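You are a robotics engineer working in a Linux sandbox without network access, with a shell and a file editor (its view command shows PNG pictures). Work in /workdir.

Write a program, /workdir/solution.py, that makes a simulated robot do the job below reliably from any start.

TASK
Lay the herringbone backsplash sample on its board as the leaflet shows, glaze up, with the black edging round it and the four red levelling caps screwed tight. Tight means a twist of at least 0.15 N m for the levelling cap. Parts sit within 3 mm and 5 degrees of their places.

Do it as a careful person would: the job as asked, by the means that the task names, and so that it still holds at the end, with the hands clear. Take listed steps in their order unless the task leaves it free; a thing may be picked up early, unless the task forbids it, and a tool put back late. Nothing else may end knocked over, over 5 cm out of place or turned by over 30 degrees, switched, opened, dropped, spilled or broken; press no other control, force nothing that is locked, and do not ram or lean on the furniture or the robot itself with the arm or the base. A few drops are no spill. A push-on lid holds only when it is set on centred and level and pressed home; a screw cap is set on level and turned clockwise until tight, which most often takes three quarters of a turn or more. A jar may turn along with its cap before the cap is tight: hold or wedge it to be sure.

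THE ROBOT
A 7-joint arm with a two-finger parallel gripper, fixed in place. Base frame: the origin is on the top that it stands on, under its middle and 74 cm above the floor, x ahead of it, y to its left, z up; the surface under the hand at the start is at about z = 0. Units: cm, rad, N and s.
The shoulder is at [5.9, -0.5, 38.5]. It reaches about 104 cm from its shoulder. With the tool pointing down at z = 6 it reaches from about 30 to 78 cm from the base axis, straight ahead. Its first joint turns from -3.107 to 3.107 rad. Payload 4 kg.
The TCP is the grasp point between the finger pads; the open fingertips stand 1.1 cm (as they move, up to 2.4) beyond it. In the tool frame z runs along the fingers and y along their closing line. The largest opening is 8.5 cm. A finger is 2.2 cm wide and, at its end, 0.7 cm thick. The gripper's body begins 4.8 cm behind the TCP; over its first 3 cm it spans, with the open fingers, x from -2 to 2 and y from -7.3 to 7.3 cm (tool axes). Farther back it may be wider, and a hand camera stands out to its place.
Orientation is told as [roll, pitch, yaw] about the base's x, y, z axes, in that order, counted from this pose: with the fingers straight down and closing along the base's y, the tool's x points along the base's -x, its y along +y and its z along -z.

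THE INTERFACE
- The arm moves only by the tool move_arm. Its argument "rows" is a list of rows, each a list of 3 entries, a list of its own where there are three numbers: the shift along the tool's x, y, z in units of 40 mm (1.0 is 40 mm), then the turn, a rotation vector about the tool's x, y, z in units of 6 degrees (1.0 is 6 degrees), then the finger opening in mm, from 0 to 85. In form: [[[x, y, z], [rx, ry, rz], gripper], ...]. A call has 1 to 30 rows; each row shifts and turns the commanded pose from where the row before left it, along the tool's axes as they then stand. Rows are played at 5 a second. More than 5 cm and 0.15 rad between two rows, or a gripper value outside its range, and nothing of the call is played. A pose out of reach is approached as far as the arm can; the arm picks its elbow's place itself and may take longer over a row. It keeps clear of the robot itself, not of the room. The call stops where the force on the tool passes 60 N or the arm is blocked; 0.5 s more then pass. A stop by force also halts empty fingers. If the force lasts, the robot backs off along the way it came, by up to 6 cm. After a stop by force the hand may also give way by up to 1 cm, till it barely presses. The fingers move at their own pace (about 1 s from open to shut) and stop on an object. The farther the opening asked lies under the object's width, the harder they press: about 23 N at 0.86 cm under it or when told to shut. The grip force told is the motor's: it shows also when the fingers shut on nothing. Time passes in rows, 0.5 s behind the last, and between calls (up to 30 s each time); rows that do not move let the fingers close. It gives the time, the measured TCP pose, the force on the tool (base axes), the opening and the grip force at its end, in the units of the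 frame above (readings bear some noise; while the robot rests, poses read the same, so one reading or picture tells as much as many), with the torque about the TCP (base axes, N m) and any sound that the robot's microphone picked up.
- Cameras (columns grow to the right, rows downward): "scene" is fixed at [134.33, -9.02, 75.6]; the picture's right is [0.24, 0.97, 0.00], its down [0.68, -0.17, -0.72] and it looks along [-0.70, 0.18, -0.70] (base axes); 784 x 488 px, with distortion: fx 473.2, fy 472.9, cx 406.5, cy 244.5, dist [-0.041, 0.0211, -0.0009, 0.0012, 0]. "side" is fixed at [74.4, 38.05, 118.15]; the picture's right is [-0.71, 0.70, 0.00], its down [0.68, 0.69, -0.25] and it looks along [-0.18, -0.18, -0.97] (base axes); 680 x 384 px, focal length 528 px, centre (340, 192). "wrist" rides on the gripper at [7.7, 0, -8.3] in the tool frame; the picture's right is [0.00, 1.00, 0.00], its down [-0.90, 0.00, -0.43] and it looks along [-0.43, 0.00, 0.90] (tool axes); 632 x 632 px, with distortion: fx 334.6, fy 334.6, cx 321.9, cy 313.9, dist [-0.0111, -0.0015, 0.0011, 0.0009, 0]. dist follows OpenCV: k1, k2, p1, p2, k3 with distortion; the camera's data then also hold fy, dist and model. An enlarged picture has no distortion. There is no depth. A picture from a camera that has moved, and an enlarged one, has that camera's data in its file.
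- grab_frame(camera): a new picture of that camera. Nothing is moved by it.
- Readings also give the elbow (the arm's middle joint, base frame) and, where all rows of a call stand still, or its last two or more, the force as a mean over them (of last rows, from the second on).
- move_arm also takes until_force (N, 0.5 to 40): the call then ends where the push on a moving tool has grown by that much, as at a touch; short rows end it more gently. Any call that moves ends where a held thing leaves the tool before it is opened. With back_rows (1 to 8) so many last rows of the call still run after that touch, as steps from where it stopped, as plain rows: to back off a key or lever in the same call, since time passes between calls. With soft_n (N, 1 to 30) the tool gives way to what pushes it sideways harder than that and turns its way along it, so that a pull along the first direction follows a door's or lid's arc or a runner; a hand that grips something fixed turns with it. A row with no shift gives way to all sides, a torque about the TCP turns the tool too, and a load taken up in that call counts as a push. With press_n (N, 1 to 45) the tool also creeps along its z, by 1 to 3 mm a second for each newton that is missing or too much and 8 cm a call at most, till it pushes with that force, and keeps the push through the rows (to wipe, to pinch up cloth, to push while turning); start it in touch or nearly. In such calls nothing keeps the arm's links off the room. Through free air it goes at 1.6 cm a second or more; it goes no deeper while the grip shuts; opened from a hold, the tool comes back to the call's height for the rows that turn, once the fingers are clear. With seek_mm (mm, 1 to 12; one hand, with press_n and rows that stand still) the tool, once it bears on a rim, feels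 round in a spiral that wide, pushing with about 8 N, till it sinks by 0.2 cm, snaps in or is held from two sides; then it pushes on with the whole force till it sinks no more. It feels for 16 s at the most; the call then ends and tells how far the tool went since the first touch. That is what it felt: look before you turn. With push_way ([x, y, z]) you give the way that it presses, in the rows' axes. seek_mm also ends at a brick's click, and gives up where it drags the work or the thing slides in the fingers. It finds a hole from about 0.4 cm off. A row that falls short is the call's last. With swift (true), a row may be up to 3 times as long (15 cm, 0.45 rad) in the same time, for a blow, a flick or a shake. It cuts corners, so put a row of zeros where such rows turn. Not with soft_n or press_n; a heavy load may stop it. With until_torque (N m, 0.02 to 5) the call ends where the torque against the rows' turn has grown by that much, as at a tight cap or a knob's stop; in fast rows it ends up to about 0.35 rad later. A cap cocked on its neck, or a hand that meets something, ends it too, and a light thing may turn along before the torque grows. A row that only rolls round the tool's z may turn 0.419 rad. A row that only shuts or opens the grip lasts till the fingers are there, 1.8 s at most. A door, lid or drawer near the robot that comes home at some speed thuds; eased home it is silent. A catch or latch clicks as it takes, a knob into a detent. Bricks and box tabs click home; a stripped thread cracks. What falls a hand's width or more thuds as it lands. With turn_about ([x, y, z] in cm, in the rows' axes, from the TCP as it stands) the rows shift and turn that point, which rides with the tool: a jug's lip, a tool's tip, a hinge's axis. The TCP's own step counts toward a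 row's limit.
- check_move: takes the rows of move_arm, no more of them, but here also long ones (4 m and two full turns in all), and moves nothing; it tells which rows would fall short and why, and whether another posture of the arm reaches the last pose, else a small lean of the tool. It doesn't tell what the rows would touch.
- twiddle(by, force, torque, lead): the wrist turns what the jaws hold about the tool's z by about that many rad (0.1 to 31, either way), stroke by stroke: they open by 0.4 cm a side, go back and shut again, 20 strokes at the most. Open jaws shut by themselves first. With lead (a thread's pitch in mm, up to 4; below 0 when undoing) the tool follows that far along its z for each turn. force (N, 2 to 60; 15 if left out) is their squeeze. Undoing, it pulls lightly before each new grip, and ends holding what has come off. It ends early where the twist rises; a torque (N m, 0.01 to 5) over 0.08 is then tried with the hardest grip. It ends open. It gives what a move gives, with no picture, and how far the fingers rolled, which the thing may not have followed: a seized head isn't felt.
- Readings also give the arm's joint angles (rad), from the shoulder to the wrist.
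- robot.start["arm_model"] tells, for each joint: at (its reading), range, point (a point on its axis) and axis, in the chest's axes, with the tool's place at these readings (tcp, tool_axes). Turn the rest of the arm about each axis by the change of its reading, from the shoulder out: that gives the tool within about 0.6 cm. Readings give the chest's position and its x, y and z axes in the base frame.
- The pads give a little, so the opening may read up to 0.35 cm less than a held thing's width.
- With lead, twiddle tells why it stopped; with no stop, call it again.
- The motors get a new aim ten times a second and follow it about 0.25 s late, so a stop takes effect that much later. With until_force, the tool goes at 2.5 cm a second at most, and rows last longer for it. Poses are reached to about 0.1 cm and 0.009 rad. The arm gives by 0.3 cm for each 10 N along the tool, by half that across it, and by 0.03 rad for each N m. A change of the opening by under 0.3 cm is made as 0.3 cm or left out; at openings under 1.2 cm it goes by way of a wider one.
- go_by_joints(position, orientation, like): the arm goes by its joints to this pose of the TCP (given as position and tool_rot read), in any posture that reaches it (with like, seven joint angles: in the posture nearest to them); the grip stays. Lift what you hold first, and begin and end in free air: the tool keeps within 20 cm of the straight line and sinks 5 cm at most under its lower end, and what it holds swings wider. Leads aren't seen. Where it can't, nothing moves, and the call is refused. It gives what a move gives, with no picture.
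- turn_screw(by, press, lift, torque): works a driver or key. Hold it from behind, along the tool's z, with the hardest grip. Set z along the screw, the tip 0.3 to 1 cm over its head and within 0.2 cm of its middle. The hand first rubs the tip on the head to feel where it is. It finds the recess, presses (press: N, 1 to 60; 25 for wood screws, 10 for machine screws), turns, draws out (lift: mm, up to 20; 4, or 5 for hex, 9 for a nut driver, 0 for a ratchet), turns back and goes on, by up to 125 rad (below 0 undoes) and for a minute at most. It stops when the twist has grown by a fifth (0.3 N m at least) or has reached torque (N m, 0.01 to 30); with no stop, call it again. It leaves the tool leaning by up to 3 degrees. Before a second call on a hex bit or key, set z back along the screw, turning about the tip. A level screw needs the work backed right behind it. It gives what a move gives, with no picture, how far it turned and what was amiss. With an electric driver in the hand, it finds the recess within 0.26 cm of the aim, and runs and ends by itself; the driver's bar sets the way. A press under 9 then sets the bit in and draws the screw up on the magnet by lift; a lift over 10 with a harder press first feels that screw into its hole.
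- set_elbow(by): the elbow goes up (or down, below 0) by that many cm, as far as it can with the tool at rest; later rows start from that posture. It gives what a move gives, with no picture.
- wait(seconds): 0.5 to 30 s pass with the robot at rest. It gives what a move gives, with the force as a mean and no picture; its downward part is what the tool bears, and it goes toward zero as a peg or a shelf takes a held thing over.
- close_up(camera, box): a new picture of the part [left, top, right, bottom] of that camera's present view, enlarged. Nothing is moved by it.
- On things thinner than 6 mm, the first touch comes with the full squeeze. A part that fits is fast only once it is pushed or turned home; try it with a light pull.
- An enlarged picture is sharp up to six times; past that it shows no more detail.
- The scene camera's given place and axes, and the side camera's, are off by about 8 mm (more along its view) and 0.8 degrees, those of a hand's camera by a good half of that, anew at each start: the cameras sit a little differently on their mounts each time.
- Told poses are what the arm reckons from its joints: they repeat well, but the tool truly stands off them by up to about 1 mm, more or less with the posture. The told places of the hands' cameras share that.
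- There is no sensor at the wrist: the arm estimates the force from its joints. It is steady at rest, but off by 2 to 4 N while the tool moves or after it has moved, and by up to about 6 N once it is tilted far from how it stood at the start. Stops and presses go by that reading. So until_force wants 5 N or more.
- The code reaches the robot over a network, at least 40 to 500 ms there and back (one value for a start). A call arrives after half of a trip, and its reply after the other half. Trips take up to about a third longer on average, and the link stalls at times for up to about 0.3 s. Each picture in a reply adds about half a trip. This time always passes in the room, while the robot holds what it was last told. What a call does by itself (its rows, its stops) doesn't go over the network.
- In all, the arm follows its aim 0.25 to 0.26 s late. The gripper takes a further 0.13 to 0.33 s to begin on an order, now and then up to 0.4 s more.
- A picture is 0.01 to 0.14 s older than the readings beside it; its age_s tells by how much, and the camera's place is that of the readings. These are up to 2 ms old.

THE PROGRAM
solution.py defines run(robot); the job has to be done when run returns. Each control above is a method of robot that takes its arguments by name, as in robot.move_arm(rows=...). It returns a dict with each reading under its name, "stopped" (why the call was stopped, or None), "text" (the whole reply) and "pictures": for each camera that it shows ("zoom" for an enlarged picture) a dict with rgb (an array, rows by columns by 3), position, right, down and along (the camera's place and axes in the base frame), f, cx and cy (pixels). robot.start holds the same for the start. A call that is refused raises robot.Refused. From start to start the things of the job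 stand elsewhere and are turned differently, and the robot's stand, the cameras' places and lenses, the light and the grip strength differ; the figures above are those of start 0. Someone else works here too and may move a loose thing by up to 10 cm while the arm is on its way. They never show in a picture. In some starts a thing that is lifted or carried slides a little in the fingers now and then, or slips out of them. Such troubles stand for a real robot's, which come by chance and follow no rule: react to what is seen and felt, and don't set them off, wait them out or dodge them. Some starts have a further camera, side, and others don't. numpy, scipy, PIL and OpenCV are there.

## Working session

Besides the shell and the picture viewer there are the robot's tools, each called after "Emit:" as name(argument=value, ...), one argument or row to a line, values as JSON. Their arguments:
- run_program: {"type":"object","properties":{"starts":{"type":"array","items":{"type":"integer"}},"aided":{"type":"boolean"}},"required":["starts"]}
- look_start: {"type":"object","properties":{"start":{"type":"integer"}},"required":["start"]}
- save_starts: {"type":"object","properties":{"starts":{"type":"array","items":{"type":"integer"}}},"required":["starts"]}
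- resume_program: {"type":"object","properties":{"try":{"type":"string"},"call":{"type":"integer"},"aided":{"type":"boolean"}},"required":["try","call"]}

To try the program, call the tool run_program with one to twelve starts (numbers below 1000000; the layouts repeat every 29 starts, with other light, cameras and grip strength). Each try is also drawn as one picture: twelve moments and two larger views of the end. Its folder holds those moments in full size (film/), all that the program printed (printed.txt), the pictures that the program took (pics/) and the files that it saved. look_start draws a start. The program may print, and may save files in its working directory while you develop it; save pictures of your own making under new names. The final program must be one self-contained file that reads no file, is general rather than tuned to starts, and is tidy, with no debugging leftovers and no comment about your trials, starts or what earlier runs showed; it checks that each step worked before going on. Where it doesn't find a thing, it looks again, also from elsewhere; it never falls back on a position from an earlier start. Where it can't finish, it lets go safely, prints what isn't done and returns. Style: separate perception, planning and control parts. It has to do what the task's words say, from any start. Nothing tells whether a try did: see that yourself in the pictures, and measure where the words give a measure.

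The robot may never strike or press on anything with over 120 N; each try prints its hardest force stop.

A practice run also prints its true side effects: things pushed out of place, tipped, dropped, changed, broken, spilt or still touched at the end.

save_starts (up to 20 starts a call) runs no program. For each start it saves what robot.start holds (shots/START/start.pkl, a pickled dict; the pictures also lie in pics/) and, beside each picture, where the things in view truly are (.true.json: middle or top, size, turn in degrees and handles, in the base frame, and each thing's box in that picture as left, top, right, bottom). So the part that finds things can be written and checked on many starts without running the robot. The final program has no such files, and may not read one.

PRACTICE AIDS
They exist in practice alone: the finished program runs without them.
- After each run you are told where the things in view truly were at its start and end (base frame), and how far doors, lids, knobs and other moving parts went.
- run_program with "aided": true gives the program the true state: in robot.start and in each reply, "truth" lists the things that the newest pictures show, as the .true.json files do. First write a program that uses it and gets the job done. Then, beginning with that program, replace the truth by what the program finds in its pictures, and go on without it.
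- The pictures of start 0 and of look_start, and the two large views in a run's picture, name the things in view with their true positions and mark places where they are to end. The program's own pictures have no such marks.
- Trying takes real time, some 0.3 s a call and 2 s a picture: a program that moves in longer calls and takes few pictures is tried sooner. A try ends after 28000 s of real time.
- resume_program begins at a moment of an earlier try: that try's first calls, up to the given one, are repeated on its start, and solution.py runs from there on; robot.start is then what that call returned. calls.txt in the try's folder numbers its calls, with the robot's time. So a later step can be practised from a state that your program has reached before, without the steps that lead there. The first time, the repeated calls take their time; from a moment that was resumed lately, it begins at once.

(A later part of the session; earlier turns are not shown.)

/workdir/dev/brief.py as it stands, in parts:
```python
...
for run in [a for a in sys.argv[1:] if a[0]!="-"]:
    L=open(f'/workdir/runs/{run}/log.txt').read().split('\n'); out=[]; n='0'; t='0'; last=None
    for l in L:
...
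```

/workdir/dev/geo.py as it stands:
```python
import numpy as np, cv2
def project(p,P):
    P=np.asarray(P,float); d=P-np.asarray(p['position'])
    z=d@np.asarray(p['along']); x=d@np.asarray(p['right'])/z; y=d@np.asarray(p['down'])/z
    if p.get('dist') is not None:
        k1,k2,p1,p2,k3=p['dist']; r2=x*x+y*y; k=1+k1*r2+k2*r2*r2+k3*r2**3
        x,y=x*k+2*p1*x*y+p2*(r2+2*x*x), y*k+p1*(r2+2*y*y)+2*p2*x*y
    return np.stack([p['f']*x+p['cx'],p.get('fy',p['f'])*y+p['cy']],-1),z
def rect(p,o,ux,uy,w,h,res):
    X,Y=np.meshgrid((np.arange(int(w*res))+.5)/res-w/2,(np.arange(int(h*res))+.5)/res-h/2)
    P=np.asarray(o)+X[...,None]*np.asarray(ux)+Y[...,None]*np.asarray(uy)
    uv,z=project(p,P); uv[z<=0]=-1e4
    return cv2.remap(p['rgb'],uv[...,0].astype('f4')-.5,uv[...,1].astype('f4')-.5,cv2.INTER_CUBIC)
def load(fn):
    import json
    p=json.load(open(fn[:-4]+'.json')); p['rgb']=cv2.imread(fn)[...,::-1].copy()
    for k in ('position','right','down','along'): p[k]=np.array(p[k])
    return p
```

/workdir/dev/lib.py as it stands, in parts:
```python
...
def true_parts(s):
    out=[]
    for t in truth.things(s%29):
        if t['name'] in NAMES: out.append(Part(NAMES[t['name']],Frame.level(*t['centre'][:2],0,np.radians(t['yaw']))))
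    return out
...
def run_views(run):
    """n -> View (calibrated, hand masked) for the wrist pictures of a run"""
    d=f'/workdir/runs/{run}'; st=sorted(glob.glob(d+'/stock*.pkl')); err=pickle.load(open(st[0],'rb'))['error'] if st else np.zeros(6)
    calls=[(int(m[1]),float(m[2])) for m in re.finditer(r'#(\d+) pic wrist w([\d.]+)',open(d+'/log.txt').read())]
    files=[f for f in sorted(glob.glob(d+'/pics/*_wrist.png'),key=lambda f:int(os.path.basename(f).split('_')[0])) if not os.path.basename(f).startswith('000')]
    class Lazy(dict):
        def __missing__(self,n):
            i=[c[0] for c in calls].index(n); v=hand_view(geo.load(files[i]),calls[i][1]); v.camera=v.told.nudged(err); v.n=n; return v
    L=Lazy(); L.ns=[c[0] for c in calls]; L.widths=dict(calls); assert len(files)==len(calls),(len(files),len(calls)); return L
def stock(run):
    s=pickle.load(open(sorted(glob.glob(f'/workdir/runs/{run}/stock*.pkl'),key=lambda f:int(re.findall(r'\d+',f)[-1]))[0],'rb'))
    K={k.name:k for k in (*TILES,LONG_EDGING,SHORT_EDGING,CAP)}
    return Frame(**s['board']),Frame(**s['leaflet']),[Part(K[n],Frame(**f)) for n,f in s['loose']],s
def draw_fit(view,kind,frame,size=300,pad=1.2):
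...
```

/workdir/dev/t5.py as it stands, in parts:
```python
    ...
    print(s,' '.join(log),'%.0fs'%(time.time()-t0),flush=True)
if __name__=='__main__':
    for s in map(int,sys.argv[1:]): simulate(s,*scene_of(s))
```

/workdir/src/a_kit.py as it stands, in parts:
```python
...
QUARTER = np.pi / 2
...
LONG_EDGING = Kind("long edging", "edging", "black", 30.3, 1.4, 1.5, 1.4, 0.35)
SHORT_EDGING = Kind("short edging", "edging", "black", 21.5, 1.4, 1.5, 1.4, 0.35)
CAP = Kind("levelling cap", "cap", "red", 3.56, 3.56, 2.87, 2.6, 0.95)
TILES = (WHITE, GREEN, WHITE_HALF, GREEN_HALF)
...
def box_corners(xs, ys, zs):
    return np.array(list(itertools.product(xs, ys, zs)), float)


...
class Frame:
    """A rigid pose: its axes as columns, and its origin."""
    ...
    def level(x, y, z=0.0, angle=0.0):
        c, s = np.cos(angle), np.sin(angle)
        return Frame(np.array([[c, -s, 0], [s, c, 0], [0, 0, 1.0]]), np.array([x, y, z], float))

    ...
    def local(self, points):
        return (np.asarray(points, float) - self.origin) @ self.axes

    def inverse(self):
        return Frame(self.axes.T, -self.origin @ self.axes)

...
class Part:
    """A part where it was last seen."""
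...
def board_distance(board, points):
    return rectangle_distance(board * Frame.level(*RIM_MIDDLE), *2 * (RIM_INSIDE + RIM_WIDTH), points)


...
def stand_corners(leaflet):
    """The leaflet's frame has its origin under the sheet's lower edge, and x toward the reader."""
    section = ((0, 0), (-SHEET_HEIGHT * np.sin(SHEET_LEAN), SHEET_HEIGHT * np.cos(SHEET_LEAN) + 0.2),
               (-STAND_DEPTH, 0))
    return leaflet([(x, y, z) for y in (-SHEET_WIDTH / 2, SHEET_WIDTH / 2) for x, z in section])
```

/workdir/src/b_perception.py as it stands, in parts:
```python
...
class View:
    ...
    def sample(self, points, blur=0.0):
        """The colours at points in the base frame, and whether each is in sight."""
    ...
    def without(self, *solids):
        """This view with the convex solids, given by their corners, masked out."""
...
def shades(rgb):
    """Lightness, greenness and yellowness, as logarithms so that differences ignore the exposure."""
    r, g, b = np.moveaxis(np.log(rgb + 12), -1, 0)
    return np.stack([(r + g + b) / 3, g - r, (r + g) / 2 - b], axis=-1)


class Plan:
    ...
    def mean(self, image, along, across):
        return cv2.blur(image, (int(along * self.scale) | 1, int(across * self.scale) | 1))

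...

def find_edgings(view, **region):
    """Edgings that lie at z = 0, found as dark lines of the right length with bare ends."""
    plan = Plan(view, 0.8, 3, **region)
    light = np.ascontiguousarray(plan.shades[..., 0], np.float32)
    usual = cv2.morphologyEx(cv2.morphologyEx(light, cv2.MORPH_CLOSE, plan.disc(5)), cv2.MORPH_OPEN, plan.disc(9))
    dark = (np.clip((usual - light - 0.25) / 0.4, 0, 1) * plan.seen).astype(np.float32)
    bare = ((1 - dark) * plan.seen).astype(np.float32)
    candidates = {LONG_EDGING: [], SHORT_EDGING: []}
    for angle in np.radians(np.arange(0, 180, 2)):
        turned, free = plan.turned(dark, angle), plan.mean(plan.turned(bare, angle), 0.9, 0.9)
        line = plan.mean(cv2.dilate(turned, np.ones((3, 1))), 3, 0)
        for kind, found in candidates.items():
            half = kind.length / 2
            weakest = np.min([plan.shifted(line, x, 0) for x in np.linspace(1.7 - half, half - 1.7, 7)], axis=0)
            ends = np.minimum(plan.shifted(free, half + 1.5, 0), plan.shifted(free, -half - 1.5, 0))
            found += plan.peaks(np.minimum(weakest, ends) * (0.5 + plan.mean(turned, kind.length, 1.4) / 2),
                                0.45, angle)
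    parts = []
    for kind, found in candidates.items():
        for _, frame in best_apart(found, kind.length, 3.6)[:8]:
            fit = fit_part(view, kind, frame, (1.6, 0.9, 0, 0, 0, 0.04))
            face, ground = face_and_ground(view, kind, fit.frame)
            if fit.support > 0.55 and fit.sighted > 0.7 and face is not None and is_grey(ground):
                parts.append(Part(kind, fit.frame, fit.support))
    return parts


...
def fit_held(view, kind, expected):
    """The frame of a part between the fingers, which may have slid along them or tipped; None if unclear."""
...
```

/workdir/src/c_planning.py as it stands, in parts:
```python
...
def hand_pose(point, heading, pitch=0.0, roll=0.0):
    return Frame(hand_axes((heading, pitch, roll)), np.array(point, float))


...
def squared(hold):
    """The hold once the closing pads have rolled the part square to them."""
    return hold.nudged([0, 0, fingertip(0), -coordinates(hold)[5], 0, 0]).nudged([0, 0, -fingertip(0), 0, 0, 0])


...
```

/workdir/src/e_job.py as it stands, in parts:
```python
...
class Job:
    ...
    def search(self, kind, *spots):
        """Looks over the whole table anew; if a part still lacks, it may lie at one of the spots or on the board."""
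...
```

View /workdir/pics/t15.png

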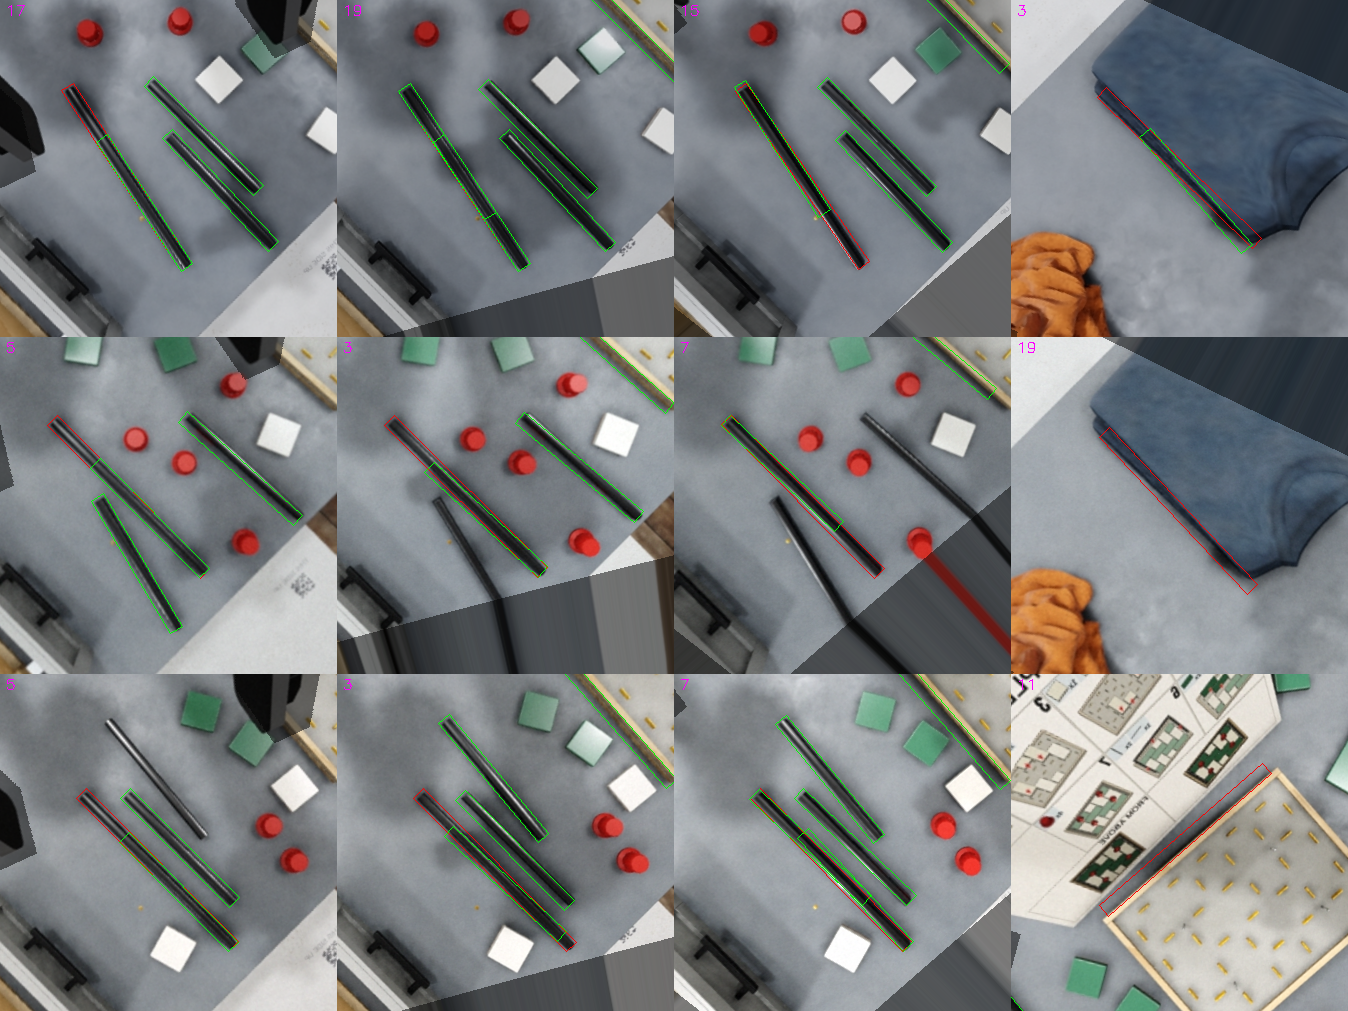

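```bash
cd /workdir && ls runs | tr '\n' ' '; python3 - <<'E'
def sub(f,a,b):
    s=open(f).read(); assert s.count(a)==1,(f,a,s.count(a)); open(f,'w').write(s.replace(a,b))
B='src/b_perception.py'
sub(B,'''def find_edgings(view, **region):''','''def edging_contrast(view, kind, frame):
    """How much darker the bar at the frame is than its sides and than what lies beyond its ends; the sides' shades."""
    def patch(along, across):
        colours, seen = view.sample(frame(box_corners(along, across, (0.8,))).reshape(len(along), -1, 3))
        return np.where(seen, np.log(colours.max(axis=2) + 12), np.nan), colours

    half, width = kind.length / 2, np.linspace(-0.6, 0.6, 7)
    along = np.linspace(0.8 - half, half - 0.8, 16)
    core = patch(along, width)[0].min(axis=1)
    sides = [patch(along, sign * np.linspace(1.2, 2.4, 5)) for sign in (-1, 1)]
    beside = np.minimum(*(light.max(axis=1) for light, _ in sides)) - core
    ends = [patch(sign * (half + np.array([0.8, 1.4, 2.0])), width)[0].min(axis=1).max() for sign in (-1, 1)]
    if np.isnan(beside).mean() > 0.4 or np.isnan(ends).any():
        return 0.0, 0.0, None
    ground = [np.median(shades(colours[np.arange(16), np.nan_to_num(light).argmax(axis=1)]), axis=0)
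              for light, colours in sides]
    return np.nanpercentile(beside, 10), min(ends) - np.nanmedian(core), ground


def find_edgings(view, **region):''')
E
cd dev; cat > t16.py <<'E'
from lib import *
R=[]
for run in sorted(os.listdir('/workdir/runs')):
    if run[:3] not in ('015','017'): continue
    V=run_views(run); b,l,parts,s=stock(run); lay=int(run.split('start')[1])
    T=[Part(p.kind,p.frame*Frame.level(0,0,0,QUARTER)) for p in true_parts(lay) if p.kind.shape=='edging']
    log=open(f'/workdir/runs/{run}/log.txt').read(); first=log.index('> lay  long edging'); nlast=int(re.search(r'#(\d+) pic',log[first:])[1])
    for n in [n for n in V.ns if n<=nlast]:
        v=V[n].without(stand_corners(l))
        if n not in s['views'] and n!=nlast and n%3: continue
        for p in find_edgings(v):
            if not 0.5<board_distance(b,p.frame.origin)<65: continue
            ok=any(t.kind is p.kind and np.linalg.norm(t.frame.origin-p.frame.origin)<1.2 for t in T)
            a,e,g=edging_contrast(v,p.kind,p.frame)
            R.append((run,n,ok,p.kind.name,p.frame.origin[:2].round(0),p.score,a,e,g))
pickle.dump(R,open('t16.pkl','wb'))
for ok in (True,False):
    X=np.array([(r[5],r[6],r[7],r[7]/max(r[6],.01),*np.abs(r[8][0]-r[8][1]),*np.abs(r[8]).max(axis=0)[1:]) for r in R if r[2]==ok and r[8] is not None])
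    print(ok,len(X),sum(r[2]==ok for r in R)); print(np.percentile(X,[0,3,10,50,90,97,100],axis=0).round(2))
E
python3 t16.py
```

```text
003_start0 004_start0 005_start0 006_start0 007_start0 008_start0 009_start0 010_start107 010_start131 010_start25 010_start37 010_start49 010_start84 011_start0 012_start0 013_start0 014_start0 015_start1170 015_start1172 015_start1180 016_start1170 017_start2031 017_start2040 017_start2052 017_start2055 Traceback (most recent call last):
  File "/workdir/dev/t16.py", line 7, in <module>
    log=open(f'/workdir/runs/{run}/log.txt').read(); first=log.index('> lay  long edging'); nlast=int(re.search(r'#(\d+) pic',log[first:])[1])
                                                           ~~~~~~~~~^^^^^^^^^^^^^^^^^^^^^^
ValueError: substring not found
```

```bash
cd /workdir/dev; sed -i "s/first=log.index('> lay  long edging'); nlast=.*/first=log.find('> lay  long edging'); nlast=int(re.search(r'#(\\\\d+) pic',log[first:])[1]) if first>0 else 200/" t16.py; python3 t16.py 2>&1 | tail -20
```

```text
 [0.65 0.8  0.91 1.01 0.03 0.   0.   0.03 0.02]
 [0.95 1.11 1.38 1.19 0.14 0.   0.   0.05 0.06]
 [1.   1.4  1.77 1.5  0.3  0.01 0.02 0.08 0.17]
 [1.   1.61 1.89 1.64 0.39 0.02 0.03 0.1  0.19]
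 [1.   1.71 1.93 1.81 0.62 0.04 0.06 0.1  0.2 ]]
False 47 62
[[ 6.000e-01 -1.000e-01 -5.100e-01 -4.020e+00  1.000e-02  0.000e+00
   0.000e+00  1.000e-02  1.000e-02]
 [ 6.000e-01  9.000e-02 -3.800e-01 -4.000e-01  1.000e-02  0.000e+00
   0.000e+00  3.000e-02  2.000e-02]
 [ 6.000e-01  4.100e-01 -1.700e-01 -2.100e-01  3.000e-02  0.000e+00
   0.000e+00  3.000e-02  4.000e-02]
 [ 8.000e-01  8.600e-01  1.500e-01  2.300e-01  1.400e-01  1.000e-02
   1.000e-02  6.000e-02  8.000e-02]
 [ 9.000e-01  1.480e+00  5.200e-01  7.100e-01  4.600e-01  1.500e-01
   2.000e-01  1.800e-01  2.500e-01]
 [ 9.500e-01  1.580e+00  9.600e-01  2.160e+00  5.400e-01  1.600e-01
   3.000e-01  1.900e-01  3.500e-01]
 [ 1.000e+00  1.660e+00  1.540e+00  2.709e+01  7.400e-01  1.700e-01
   3.900e-01  2.300e-01  3.900e-01]]
```

```bash
cd /workdir/dev; python3 - <<'E'
import pickle,numpy as np
np.set_printoptions(suppress=True,linewidth=200)
R=pickle.load(open('t16.pkl','rb'))
def row(r): return np.array((r[5],r[6],r[7],r[7]/max(r[6],.01),*np.abs(r[8][0]-r[8][1]),*np.abs(r[8]).max(axis=0)[1:])).round(2)
T=[r for r in R if r[2]]; print(len(T),sum(r[8] is None for r in T))
print(np.percentile([row(r) for r in T if r[8] is not None],[0,2,5,10,50],axis=0).round(2))
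for r in R:
    if not r[2] and r[8] is not None and r[7]>.4 and r[6]>.3: print(r[0],r[1],r[3],r[4],row(r))
print()
for r in T:
    if r[8] is not None and (r[7]<.7 or r[6]<.5): print(r[0],r[1],r[3],r[4],row(r))
E
```

```text
92 12
[[0.6  0.64 0.75 0.87 0.   0.   0.   0.02 0.01]
 [0.6  0.71 0.81 0.91 0.02 0.   0.   0.03 0.01]
 [0.6  0.77 0.88 0.93 0.02 0.   0.   0.03 0.01]
 [0.65 0.8  0.91 1.01 0.03 0.   0.   0.03 0.02]
 [0.95 1.11 1.38 1.19 0.14 0.   0.   0.05 0.06]]
015_start1170 7 short edging [20. 49.] [0.65 1.49 0.65 0.44 0.04 0.01 0.   0.08 0.17]
015_start1170 13 short edging [51.  7.] [0.65 0.46 1.14 2.49 0.28 0.17 0.39 0.1  0.22]
017_start2040 3 long edging [ 22. -53.] [0.6  0.57 0.63 1.1  0.41 0.15 0.19 0.19 0.27]
017_start2052 3 short edging [29. 56.] [0.75 0.96 0.45 0.47 0.14 0.   0.   0.05 0.07]
017_start2052 9 short edging [30. 56.] [0.65 1.52 1.54 1.01 0.08 0.01 0.01 0.05 0.06]
017_start2055 13 short edging [54.  7.] [0.6  0.41 0.66 1.62 0.42 0.15 0.35 0.18 0.39]
```

```bash
cd /workdir; show(){ awk -v a=$2 -v b=$3 '{ if (match($0,/#[0-9]+ /)) n=substr($0,RSTART+1,RLENGTH-2)+0; if (n>=a && n<=b) print }' runs/$1/log.txt | grep -v "next_move\|> pick\|> hover\|> set_down\|> check\|> update\|= measure\|> touch\|fit_board" | sed 's/  */ /g; s/ q3.*q7 [-0-9.]*//' | cut -c1-200; echo; }; show 017_start2040 70 88; show 017_start2052 65 80
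```

```text
 #70 move_ t140 <68.66 -30.09 7.72 h0.16 p0.55 r0.00> F[2.4, -2.5, -1.2] M0.29 w5.71 
 #71 move_ t141 <67.57 -30.39 11.98 h0.15 p0.00 r0.01> F[1.7, -1.9, -0.4] M-0.02 w5.71 
 #72 set_e t143 <67.66 -30.34 12.01 h0.16 p0.00 r-0.00> F[1.3, -1.5, 0.3] M0.09 w5.71 
 #73 move_ t144 <67.65 -30.33 12.00 h0.16 p0.00 r-0.00> F[1.3, -1.5, 0.2] M0.09 w8.52 
 #74 pic wrist w8.52
 > carry LAY white tile(69.14 -30.10 -0.00|-171.0) hold<-2.10 0.00 2.39 h3.14 p-0.00 r0.00> o6.3 -> (57.31 28.02 1.60|-134.8) c4.0
 #75 move_ t146 <71.17 -29.74 7.55 h0.16 p-0.00 r0.00> F[1.9, -1.9, 1.0] M0.15 w8.52 
 #76 move_ t147 <71.13 -29.69 7.51 h0.16 p-0.00 r0.00> F[2.1, -2.2, -0.7] M0.13 w6.31 
 #77 move_ t150 <71.17 -29.62 2.39 h0.16 p-0.00 r0.00> F[2.2, -1.9, 0.0] M0.20 w6.31 
 #78 move_ t152 <71.16 -29.64 2.48 h0.16 p-0.00 r0.00> F[3.5, -1.0, -0.8] M0.18 w4.92 
 #79 move_ t153 <71.18 -29.73 7.51 h0.16 p-0.00 r0.00> F[1.2, -2.0, -1.5] M0.19 w4.92 
 #80 move_ t159 <58.89 29.24 7.68 h0.79 p-0.00 r-0.00> F[1.3, -2.5, -0.3] M0.08 w4.92 
 #81 pic wrist w4.92
 = fit_part view81 white tile (57.43 27.86 5.35|-134.9) [0.300, 0.030, 0.020, 0.002, 0.004, 0.003] [0] -> Fit(57.40 27.86 5.35|-134.9 lean0.003) s0.62/0.44 
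 = fit_part view81 white tile (57.43 27.86 5.35|-134.9) [1.500, 0.100, 0.400, 0.020, 0.200, 0.020] [0, 2, 4] -> Fit(57.62 28.08 5.28|-134.9 lean0.021) s0.89/0.50 
 = fit_part view81 white tile (57.43 27.86 5.35|-134.9) [4.000, 0.100, 0.400, 0.020, 0.200, 0.020] [0, 2, 4] -> Fit(57.36 27.80 5.35|-134.9 lean0.007) s0.11/0.50 
 = board_is_at -> True 
 #82 move_ t160 <58.85 29.18 7.15 h0.79 p-0.02 r-0.00> F[2.7, -0.1, -1.6] M0.08 w4.92 
 #83 move_ t162 <58.65 29.38 4.88 h0.79 p-0.02 r-0.00> F[3.1, -1.3, 1.8] M0.18 w4.92 stopped in row 8: the force on the tool changed by as much as was asked; the commanded pose now lies on the ro 
 #84 move_ t164 <58.64 29.38 4.87 h0.79 p-0.02 r-0.00> F[2.9, -1.6, 1.7] M0.17 w5.71 
 #85 move_ t165 <58.60 29.32 7.55 h0.79 p-0.02 r-0.00> F[1.7, -2.0, -1.0] M0.00 w5.71 
 #86 move_ t166 <57.28 28.01 7.52 h0.80 p0.00 r0.00> F[1.9, -1.7, 0.9] M0.25 w5.71 
 #87 move_ t167 <57.31 28.01 7.54 h0.80 p0.00 r0.00> F[2.0, -1.6, 0.6] M0.24 w2.45 
 #88 move_ t170 <57.28 27.99 5.37 h0.80 p-0.00 r0.00> F[2.5, -0.7, 1.2] M0.30 w2.45 stopped in row 10: the force on the tool changed by as much as was asked; the commanded pose now lies on the r 
 = touch -> 0.387 
 ! check the part does not sit in its place
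 ! carry the part does not sit in its place
 > trace white tile(57.31 28.02 1.60|-134.8)* <57.28 27.99 5.37 h0.80 p-0.00 r0.00>

 #65 move_ t146 <60.52 39.90 11.66 h0.66 p-0.00 r0.00> F[0.9, -0.9, 0.0] M0.10 w8.52 
 #66 pic wrist w8.52
 > carry LAY white half tile(61.86 40.80 0.00|128.0) hold<0.00 0.00 2.39 h-1.57 p-0.00 r0.00> o6.3 -> (64.27 26.08 1.60|131.9) c0.4
 #67 move_ t148 <62.06 40.91 7.82 h0.66 p0.00 r0.00> F[0.3, 0.4, 0.9] M-0.01 w8.52 
 #68 move_ t150 <61.92 40.82 7.46 h0.66 p0.00 r0.00> F[0.8, 0.0, 1.3] M-0.03 w6.32 
 #69 move_ t153 <61.75 40.65 2.15 h0.66 p-0.00 r-0.01> F[0.0, -0.4, 1.4] M0.14 w6.32 
 #70 move_ t155 <61.73 40.68 2.18 h0.66 p-0.00 r-0.00> F[0.2, 0.5, 2.5] M0.10 w4.88 
 #71 move_ t157 <61.71 40.64 7.19 h0.66 p-0.01 r-0.00> F[0.8, 0.0, 0.2] M0.00 w4.88 
 #72 move_ t159 <64.27 26.08 7.48 h0.73 p0.00 r-0.00> F[-0.3, 0.8, 0.0] M-0.03 w4.88 
 #73 pic wrist w4.88
 = fit_part view73 white half tile (64.21 26.07 5.08|131.6 lean0.003) [0.300, 0.030, 0.020, 0.002, 0.004, 0.003] [0] -> Fit(64.22 26.08 5.07|131.6 lean0.003) s0.50/0.50 
 = fit_part view73 white half tile (64.21 26.07 5.08|131.6 lean0.003) [1.500, 0.100, 0.400, 0.020, 0.200, 0.020] [0, 2, 4] -> Fit(63.77 26.64 5.18|131.8 lean0.014) s0.62/0.67 
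 = fit_part view73 white half tile (64.21 26.07 5.08|131.6 lean0.003) [4.000, 0.100, 0.400, 0.020, 0.200, 0.020] [0, 2, 4] -> Fit(62.10 28.45 5.05|131.5 lean0.021) s0.33/0.75 
 = board_is_at -> True 
 #74 move_ t160 <64.72 25.50 7.07 h0.73 p0.02 r0.01> F[-0.2, 1.0, 0.2] M0.02 w4.88 
 #75 move_ t163 <64.75 25.48 4.85 h0.73 p0.02 r0.01> F[-0.8, -0.4, 0.6] M0.20 w4.88 
 #76 move_ t164 <64.77 25.47 4.84 h0.73 p0.02 r0.01> F[-0.8, -0.4, 1.0] M0.19 w5.68 
 #77 move_ t166 <64.73 25.59 7.54 h0.73 p0.02 r0.01> F[0.4, -0.6, -1.4] M-0.03 w5.68 
 #78 move_ t167 <64.32 26.14 7.52 h0.74 p-0.00 r0.00> F[-0.4, 0.5, 0.7] M0.04 w5.68 
 #79 move_ t169 <64.30 26.16 7.51 h0.74 p-0.00 r0.00> F[0.1, 0.3, 1.3] M0.07 w2.40 
 #80 move_ t172 <64.35 26.14 5.48 h0.74 p-0.00 r0.00> F[0.1, 0.1, 3.0] M0.05 w2.40 stopped in row 11: the force on the tool changed by as much as was asked; the commanded pose now lies on the r 
 = touch -> 0.497 
 ! check the part does not sit in its place
 ! carry the part does not sit in its place
 > trace white half tile(64.27 26.08 1.60|131.9)* <64.35 26.14 5.48 h0.74 p-0.00 r0.00>
```

```bash
cd /workdir/dev; cat > held.py <<'E'
from lib import *
K={k.name:k for k in (*TILES,LONG_EDGING,SHORT_EDGING,CAP)}
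def held_cases(runs):
    """(run, n, view, kind, expected) for hover pictures"""
    for run in runs:
        V=run_views(run); b,l,parts,s=stock(run); log=open(f'/workdir/runs/{run}/log.txt').read(); seen=set()
        hold=None
        for line in log.split('\n'):
            m=re.search(r'> hover  \w+ .*?hold<(\S+) (\S+) (\S+) h(\S+) p(\S+) r(\S+)>',line)
            if m: hold=hand_pose([*map(float,m.groups()[:3])],*map(float,m.groups()[3:]))
            m=re.search(r'= fit_part view(\d+) ([a-z ]+) \((\S+) (\S+) (\S+)\|([-0-9.]+)',line)
            if m and hold is not None and int(m[1]) not in seen:
                n=int(m[1]); seen.add(n); v=V[n].without(stand_corners(l))
                e=v.tool*squared(hold).inverse(); e=Frame(Frame.level(0,0,0,np.radians(float(m[6]))).axes if e.lean<.02 else e.axes,np.array([*map(float,m.groups()[2:5])]))
                yield run,n,v,K[m[2].strip()],e; hold=None
RUNS=[r for r in sorted(os.listdir('/workdir/runs')) if r[:3]>='015' and r[:3]!='016' and os.path.exists(f'/workdir/runs/{r}/log.txt') and glob.glob(f'/workdir/runs/{r}/stock*')]
if __name__=='__main__':
    ims=[]; N=0
    for run,n,v,k,e in held_cases(RUNS):
        f=fit_held(v,k,e); N+=1
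        d=e.inverse()*f if f else None
        if f is None or np.abs(d.origin).max()>.12 or d.lean>.03:
            print(run,n,k.name,None if f is None else (d.origin.round(2),round(d.lean,3)))
            im=draw_fit(v,k,f or e,260); cv2.putText(im,run[-4:]+' %d'%n,(3,12),0,.45,(0,255,255)); ims.append(im)
    print(N,len(ims)); ims=ims[:20]
    while len(ims)%5: ims.append(0*ims[0])
    cv2.imwrite('/workdir/pics/held.png',np.vstack([np.hstack(ims[i:i+5]) for i in range(0,len(ims),5)]))
E
python3 held.py
```

```text
015_start1170 108 white half tile (array([0.19, 0.  , 0.03]), 0.071)
015_start1170 144 white tile (array([-0.28, -0.02, -0.  ]), 0.0)
015_start1172 92 white tile (array([-0.24,  0.01, -0.  ]), 0.0)
015_start1172 111 white tile (array([-0.01,  0.04,  0.28]), 0.032)
015_start1172 149 green tile (array([ 0.13,  0.04, -0.39]), 0.079)
015_start1172 206 green tile (array([ 0.13, -0.02,  0.01]), 0.004)
015_start1172 327 levelling cap (array([ 0.12, -0.  , -0.01]), 0.001)
015_start1180 104 white half tile None
015_start1180 149 white tile (array([ 0.19,  0.09, -0.45]), 0.076)
015_start1180 209 white half tile (array([0.16, 0.  , 0.05]), 0.09)
015_start1180 359 green half tile (array([0.33, 0.  , 0.01]), 0.047)
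015_start1180 379 long edging None
015_start1180 400 short edging None
017_start2031 111 white tile (array([0.16, 0.01, 0.01]), 0.001)
017_start2031 142 white tile (array([0.12, 0.02, 0.01]), 0.004)
017_start2031 172 white half tile (array([-0.18,  0.04, -0.31]), 0.017)
017_start2031 204 green tile (array([ 0.24, -0.01,  0.  ]), 0.003)
017_start2031 362 long edging None
017_start2040 48 white tile (array([-0.16,  0.03, -0.  ]), 0.001)
017_start2040 81 white tile (array([-0.03,  0.02, -0.41]), 0.013)
017_start2040 152 white tile (array([-0.23,  0.04, -0.  ]), 0.0)
017_start2040 251 green tile (array([ 0.27,  0.07, -0.53]), 0.082)
017_start2040 333 green tile (array([ 0.02,  0.03, -0.2 ]), 0.049)
017_start2040 418 long edging None
017_start2052 73 white half tile None
017_start2052 126 white tile (array([-0.18, -0.01, -0.  ]), 0.0)
017_start2052 220 green tile (array([0.2 , 0.  , 0.01]), 0.002)
017_start2052 275 green tile (array([ 0.09, -0.  , -0.42]), 0.02)
017_start2052 307 green tile (array([ 0.06, -0.04,  0.23]), 0.019)
017_start2052 489 short edging None
017_start2052 510 short edging None
017_start2055 36 white tile (array([-0.11, -0.02,  0.33]), 0.007)
017_start2055 121 white tile (array([-0.21, -0.01, -0.  ]), 0.0)
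017_start2055 198 green tile (array([ 0.44, -0.01, -0.57]), 0.086)
017_start2055 250 green half tile (array([ 0.  , -0.04,  0.16]), 0.012)
017_start2055 288 green tile (array([ 0.25, -0.05,  0.21]), 0.015)
017_start2055 326 long edging None
017_start2055 410 levelling cap (array([-0.03, -0.04, -0.05]), 0.093)
017_start2055 496 levelling cap (array([-0.04,  0.02,  0.35]), 0.027)
121 39
```

View /workdir/pics/held.png

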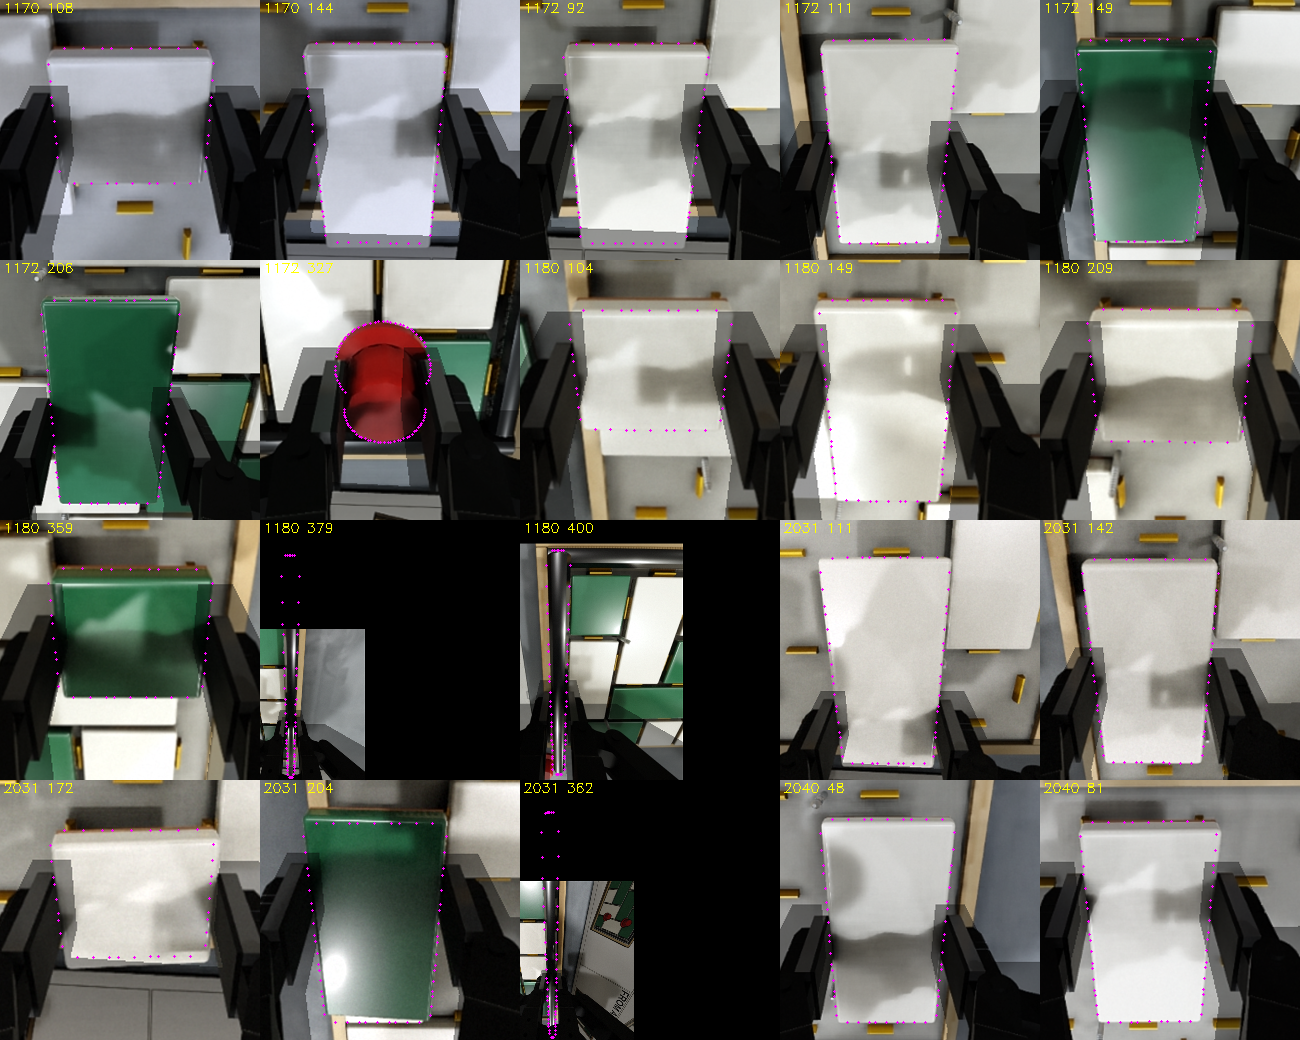

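```bash
cd /workdir/dev; cat > t17.py <<'E'
from held import *
cols=[]
for run,n,v,k,e in held_cases(RUNS):
    if k.shape!='tile': continue
    eye=e.local(v.camera.origin); ax=int(np.argmax(np.abs(eye[:2]))); s=np.sign(eye[ax]); half=(k.length/2,k.width/2)[ax]
    Z,Y=np.meshgrid(np.linspace(1.8,-.7,125),np.linspace(-1.2,1.2,14),indexing='ij'); P=np.zeros((*Z.shape,3)); P[...,ax]=s*half; P[...,1-ax]=Y; P[...,2]=Z
    near=v.sample(e(P))[0]
    P[...,ax]=-s*(half+(Z-1)); P[...,2]=.95; far,seen=v.sample(e(P)); far[~seen]*=.5
    c=np.vstack([near,np.zeros((6,14,3)),far]); 
    for r in (40,90,131+40): c[r,:3]=(255,0,255)
    cols.append(c); cols.append(np.zeros((256,2,3))+(255,255,0)*np.array(run[-4:] in('1180','2031')))
im=np.hstack(cols).astype(np.uint8)[...,::-1]; im=cv2.resize(im,None,fx=1.1,fy=2.5); cv2.imwrite('/workdir/pics/t17.png',im)
E
python3 t17.py
```

```text
(no output)
```

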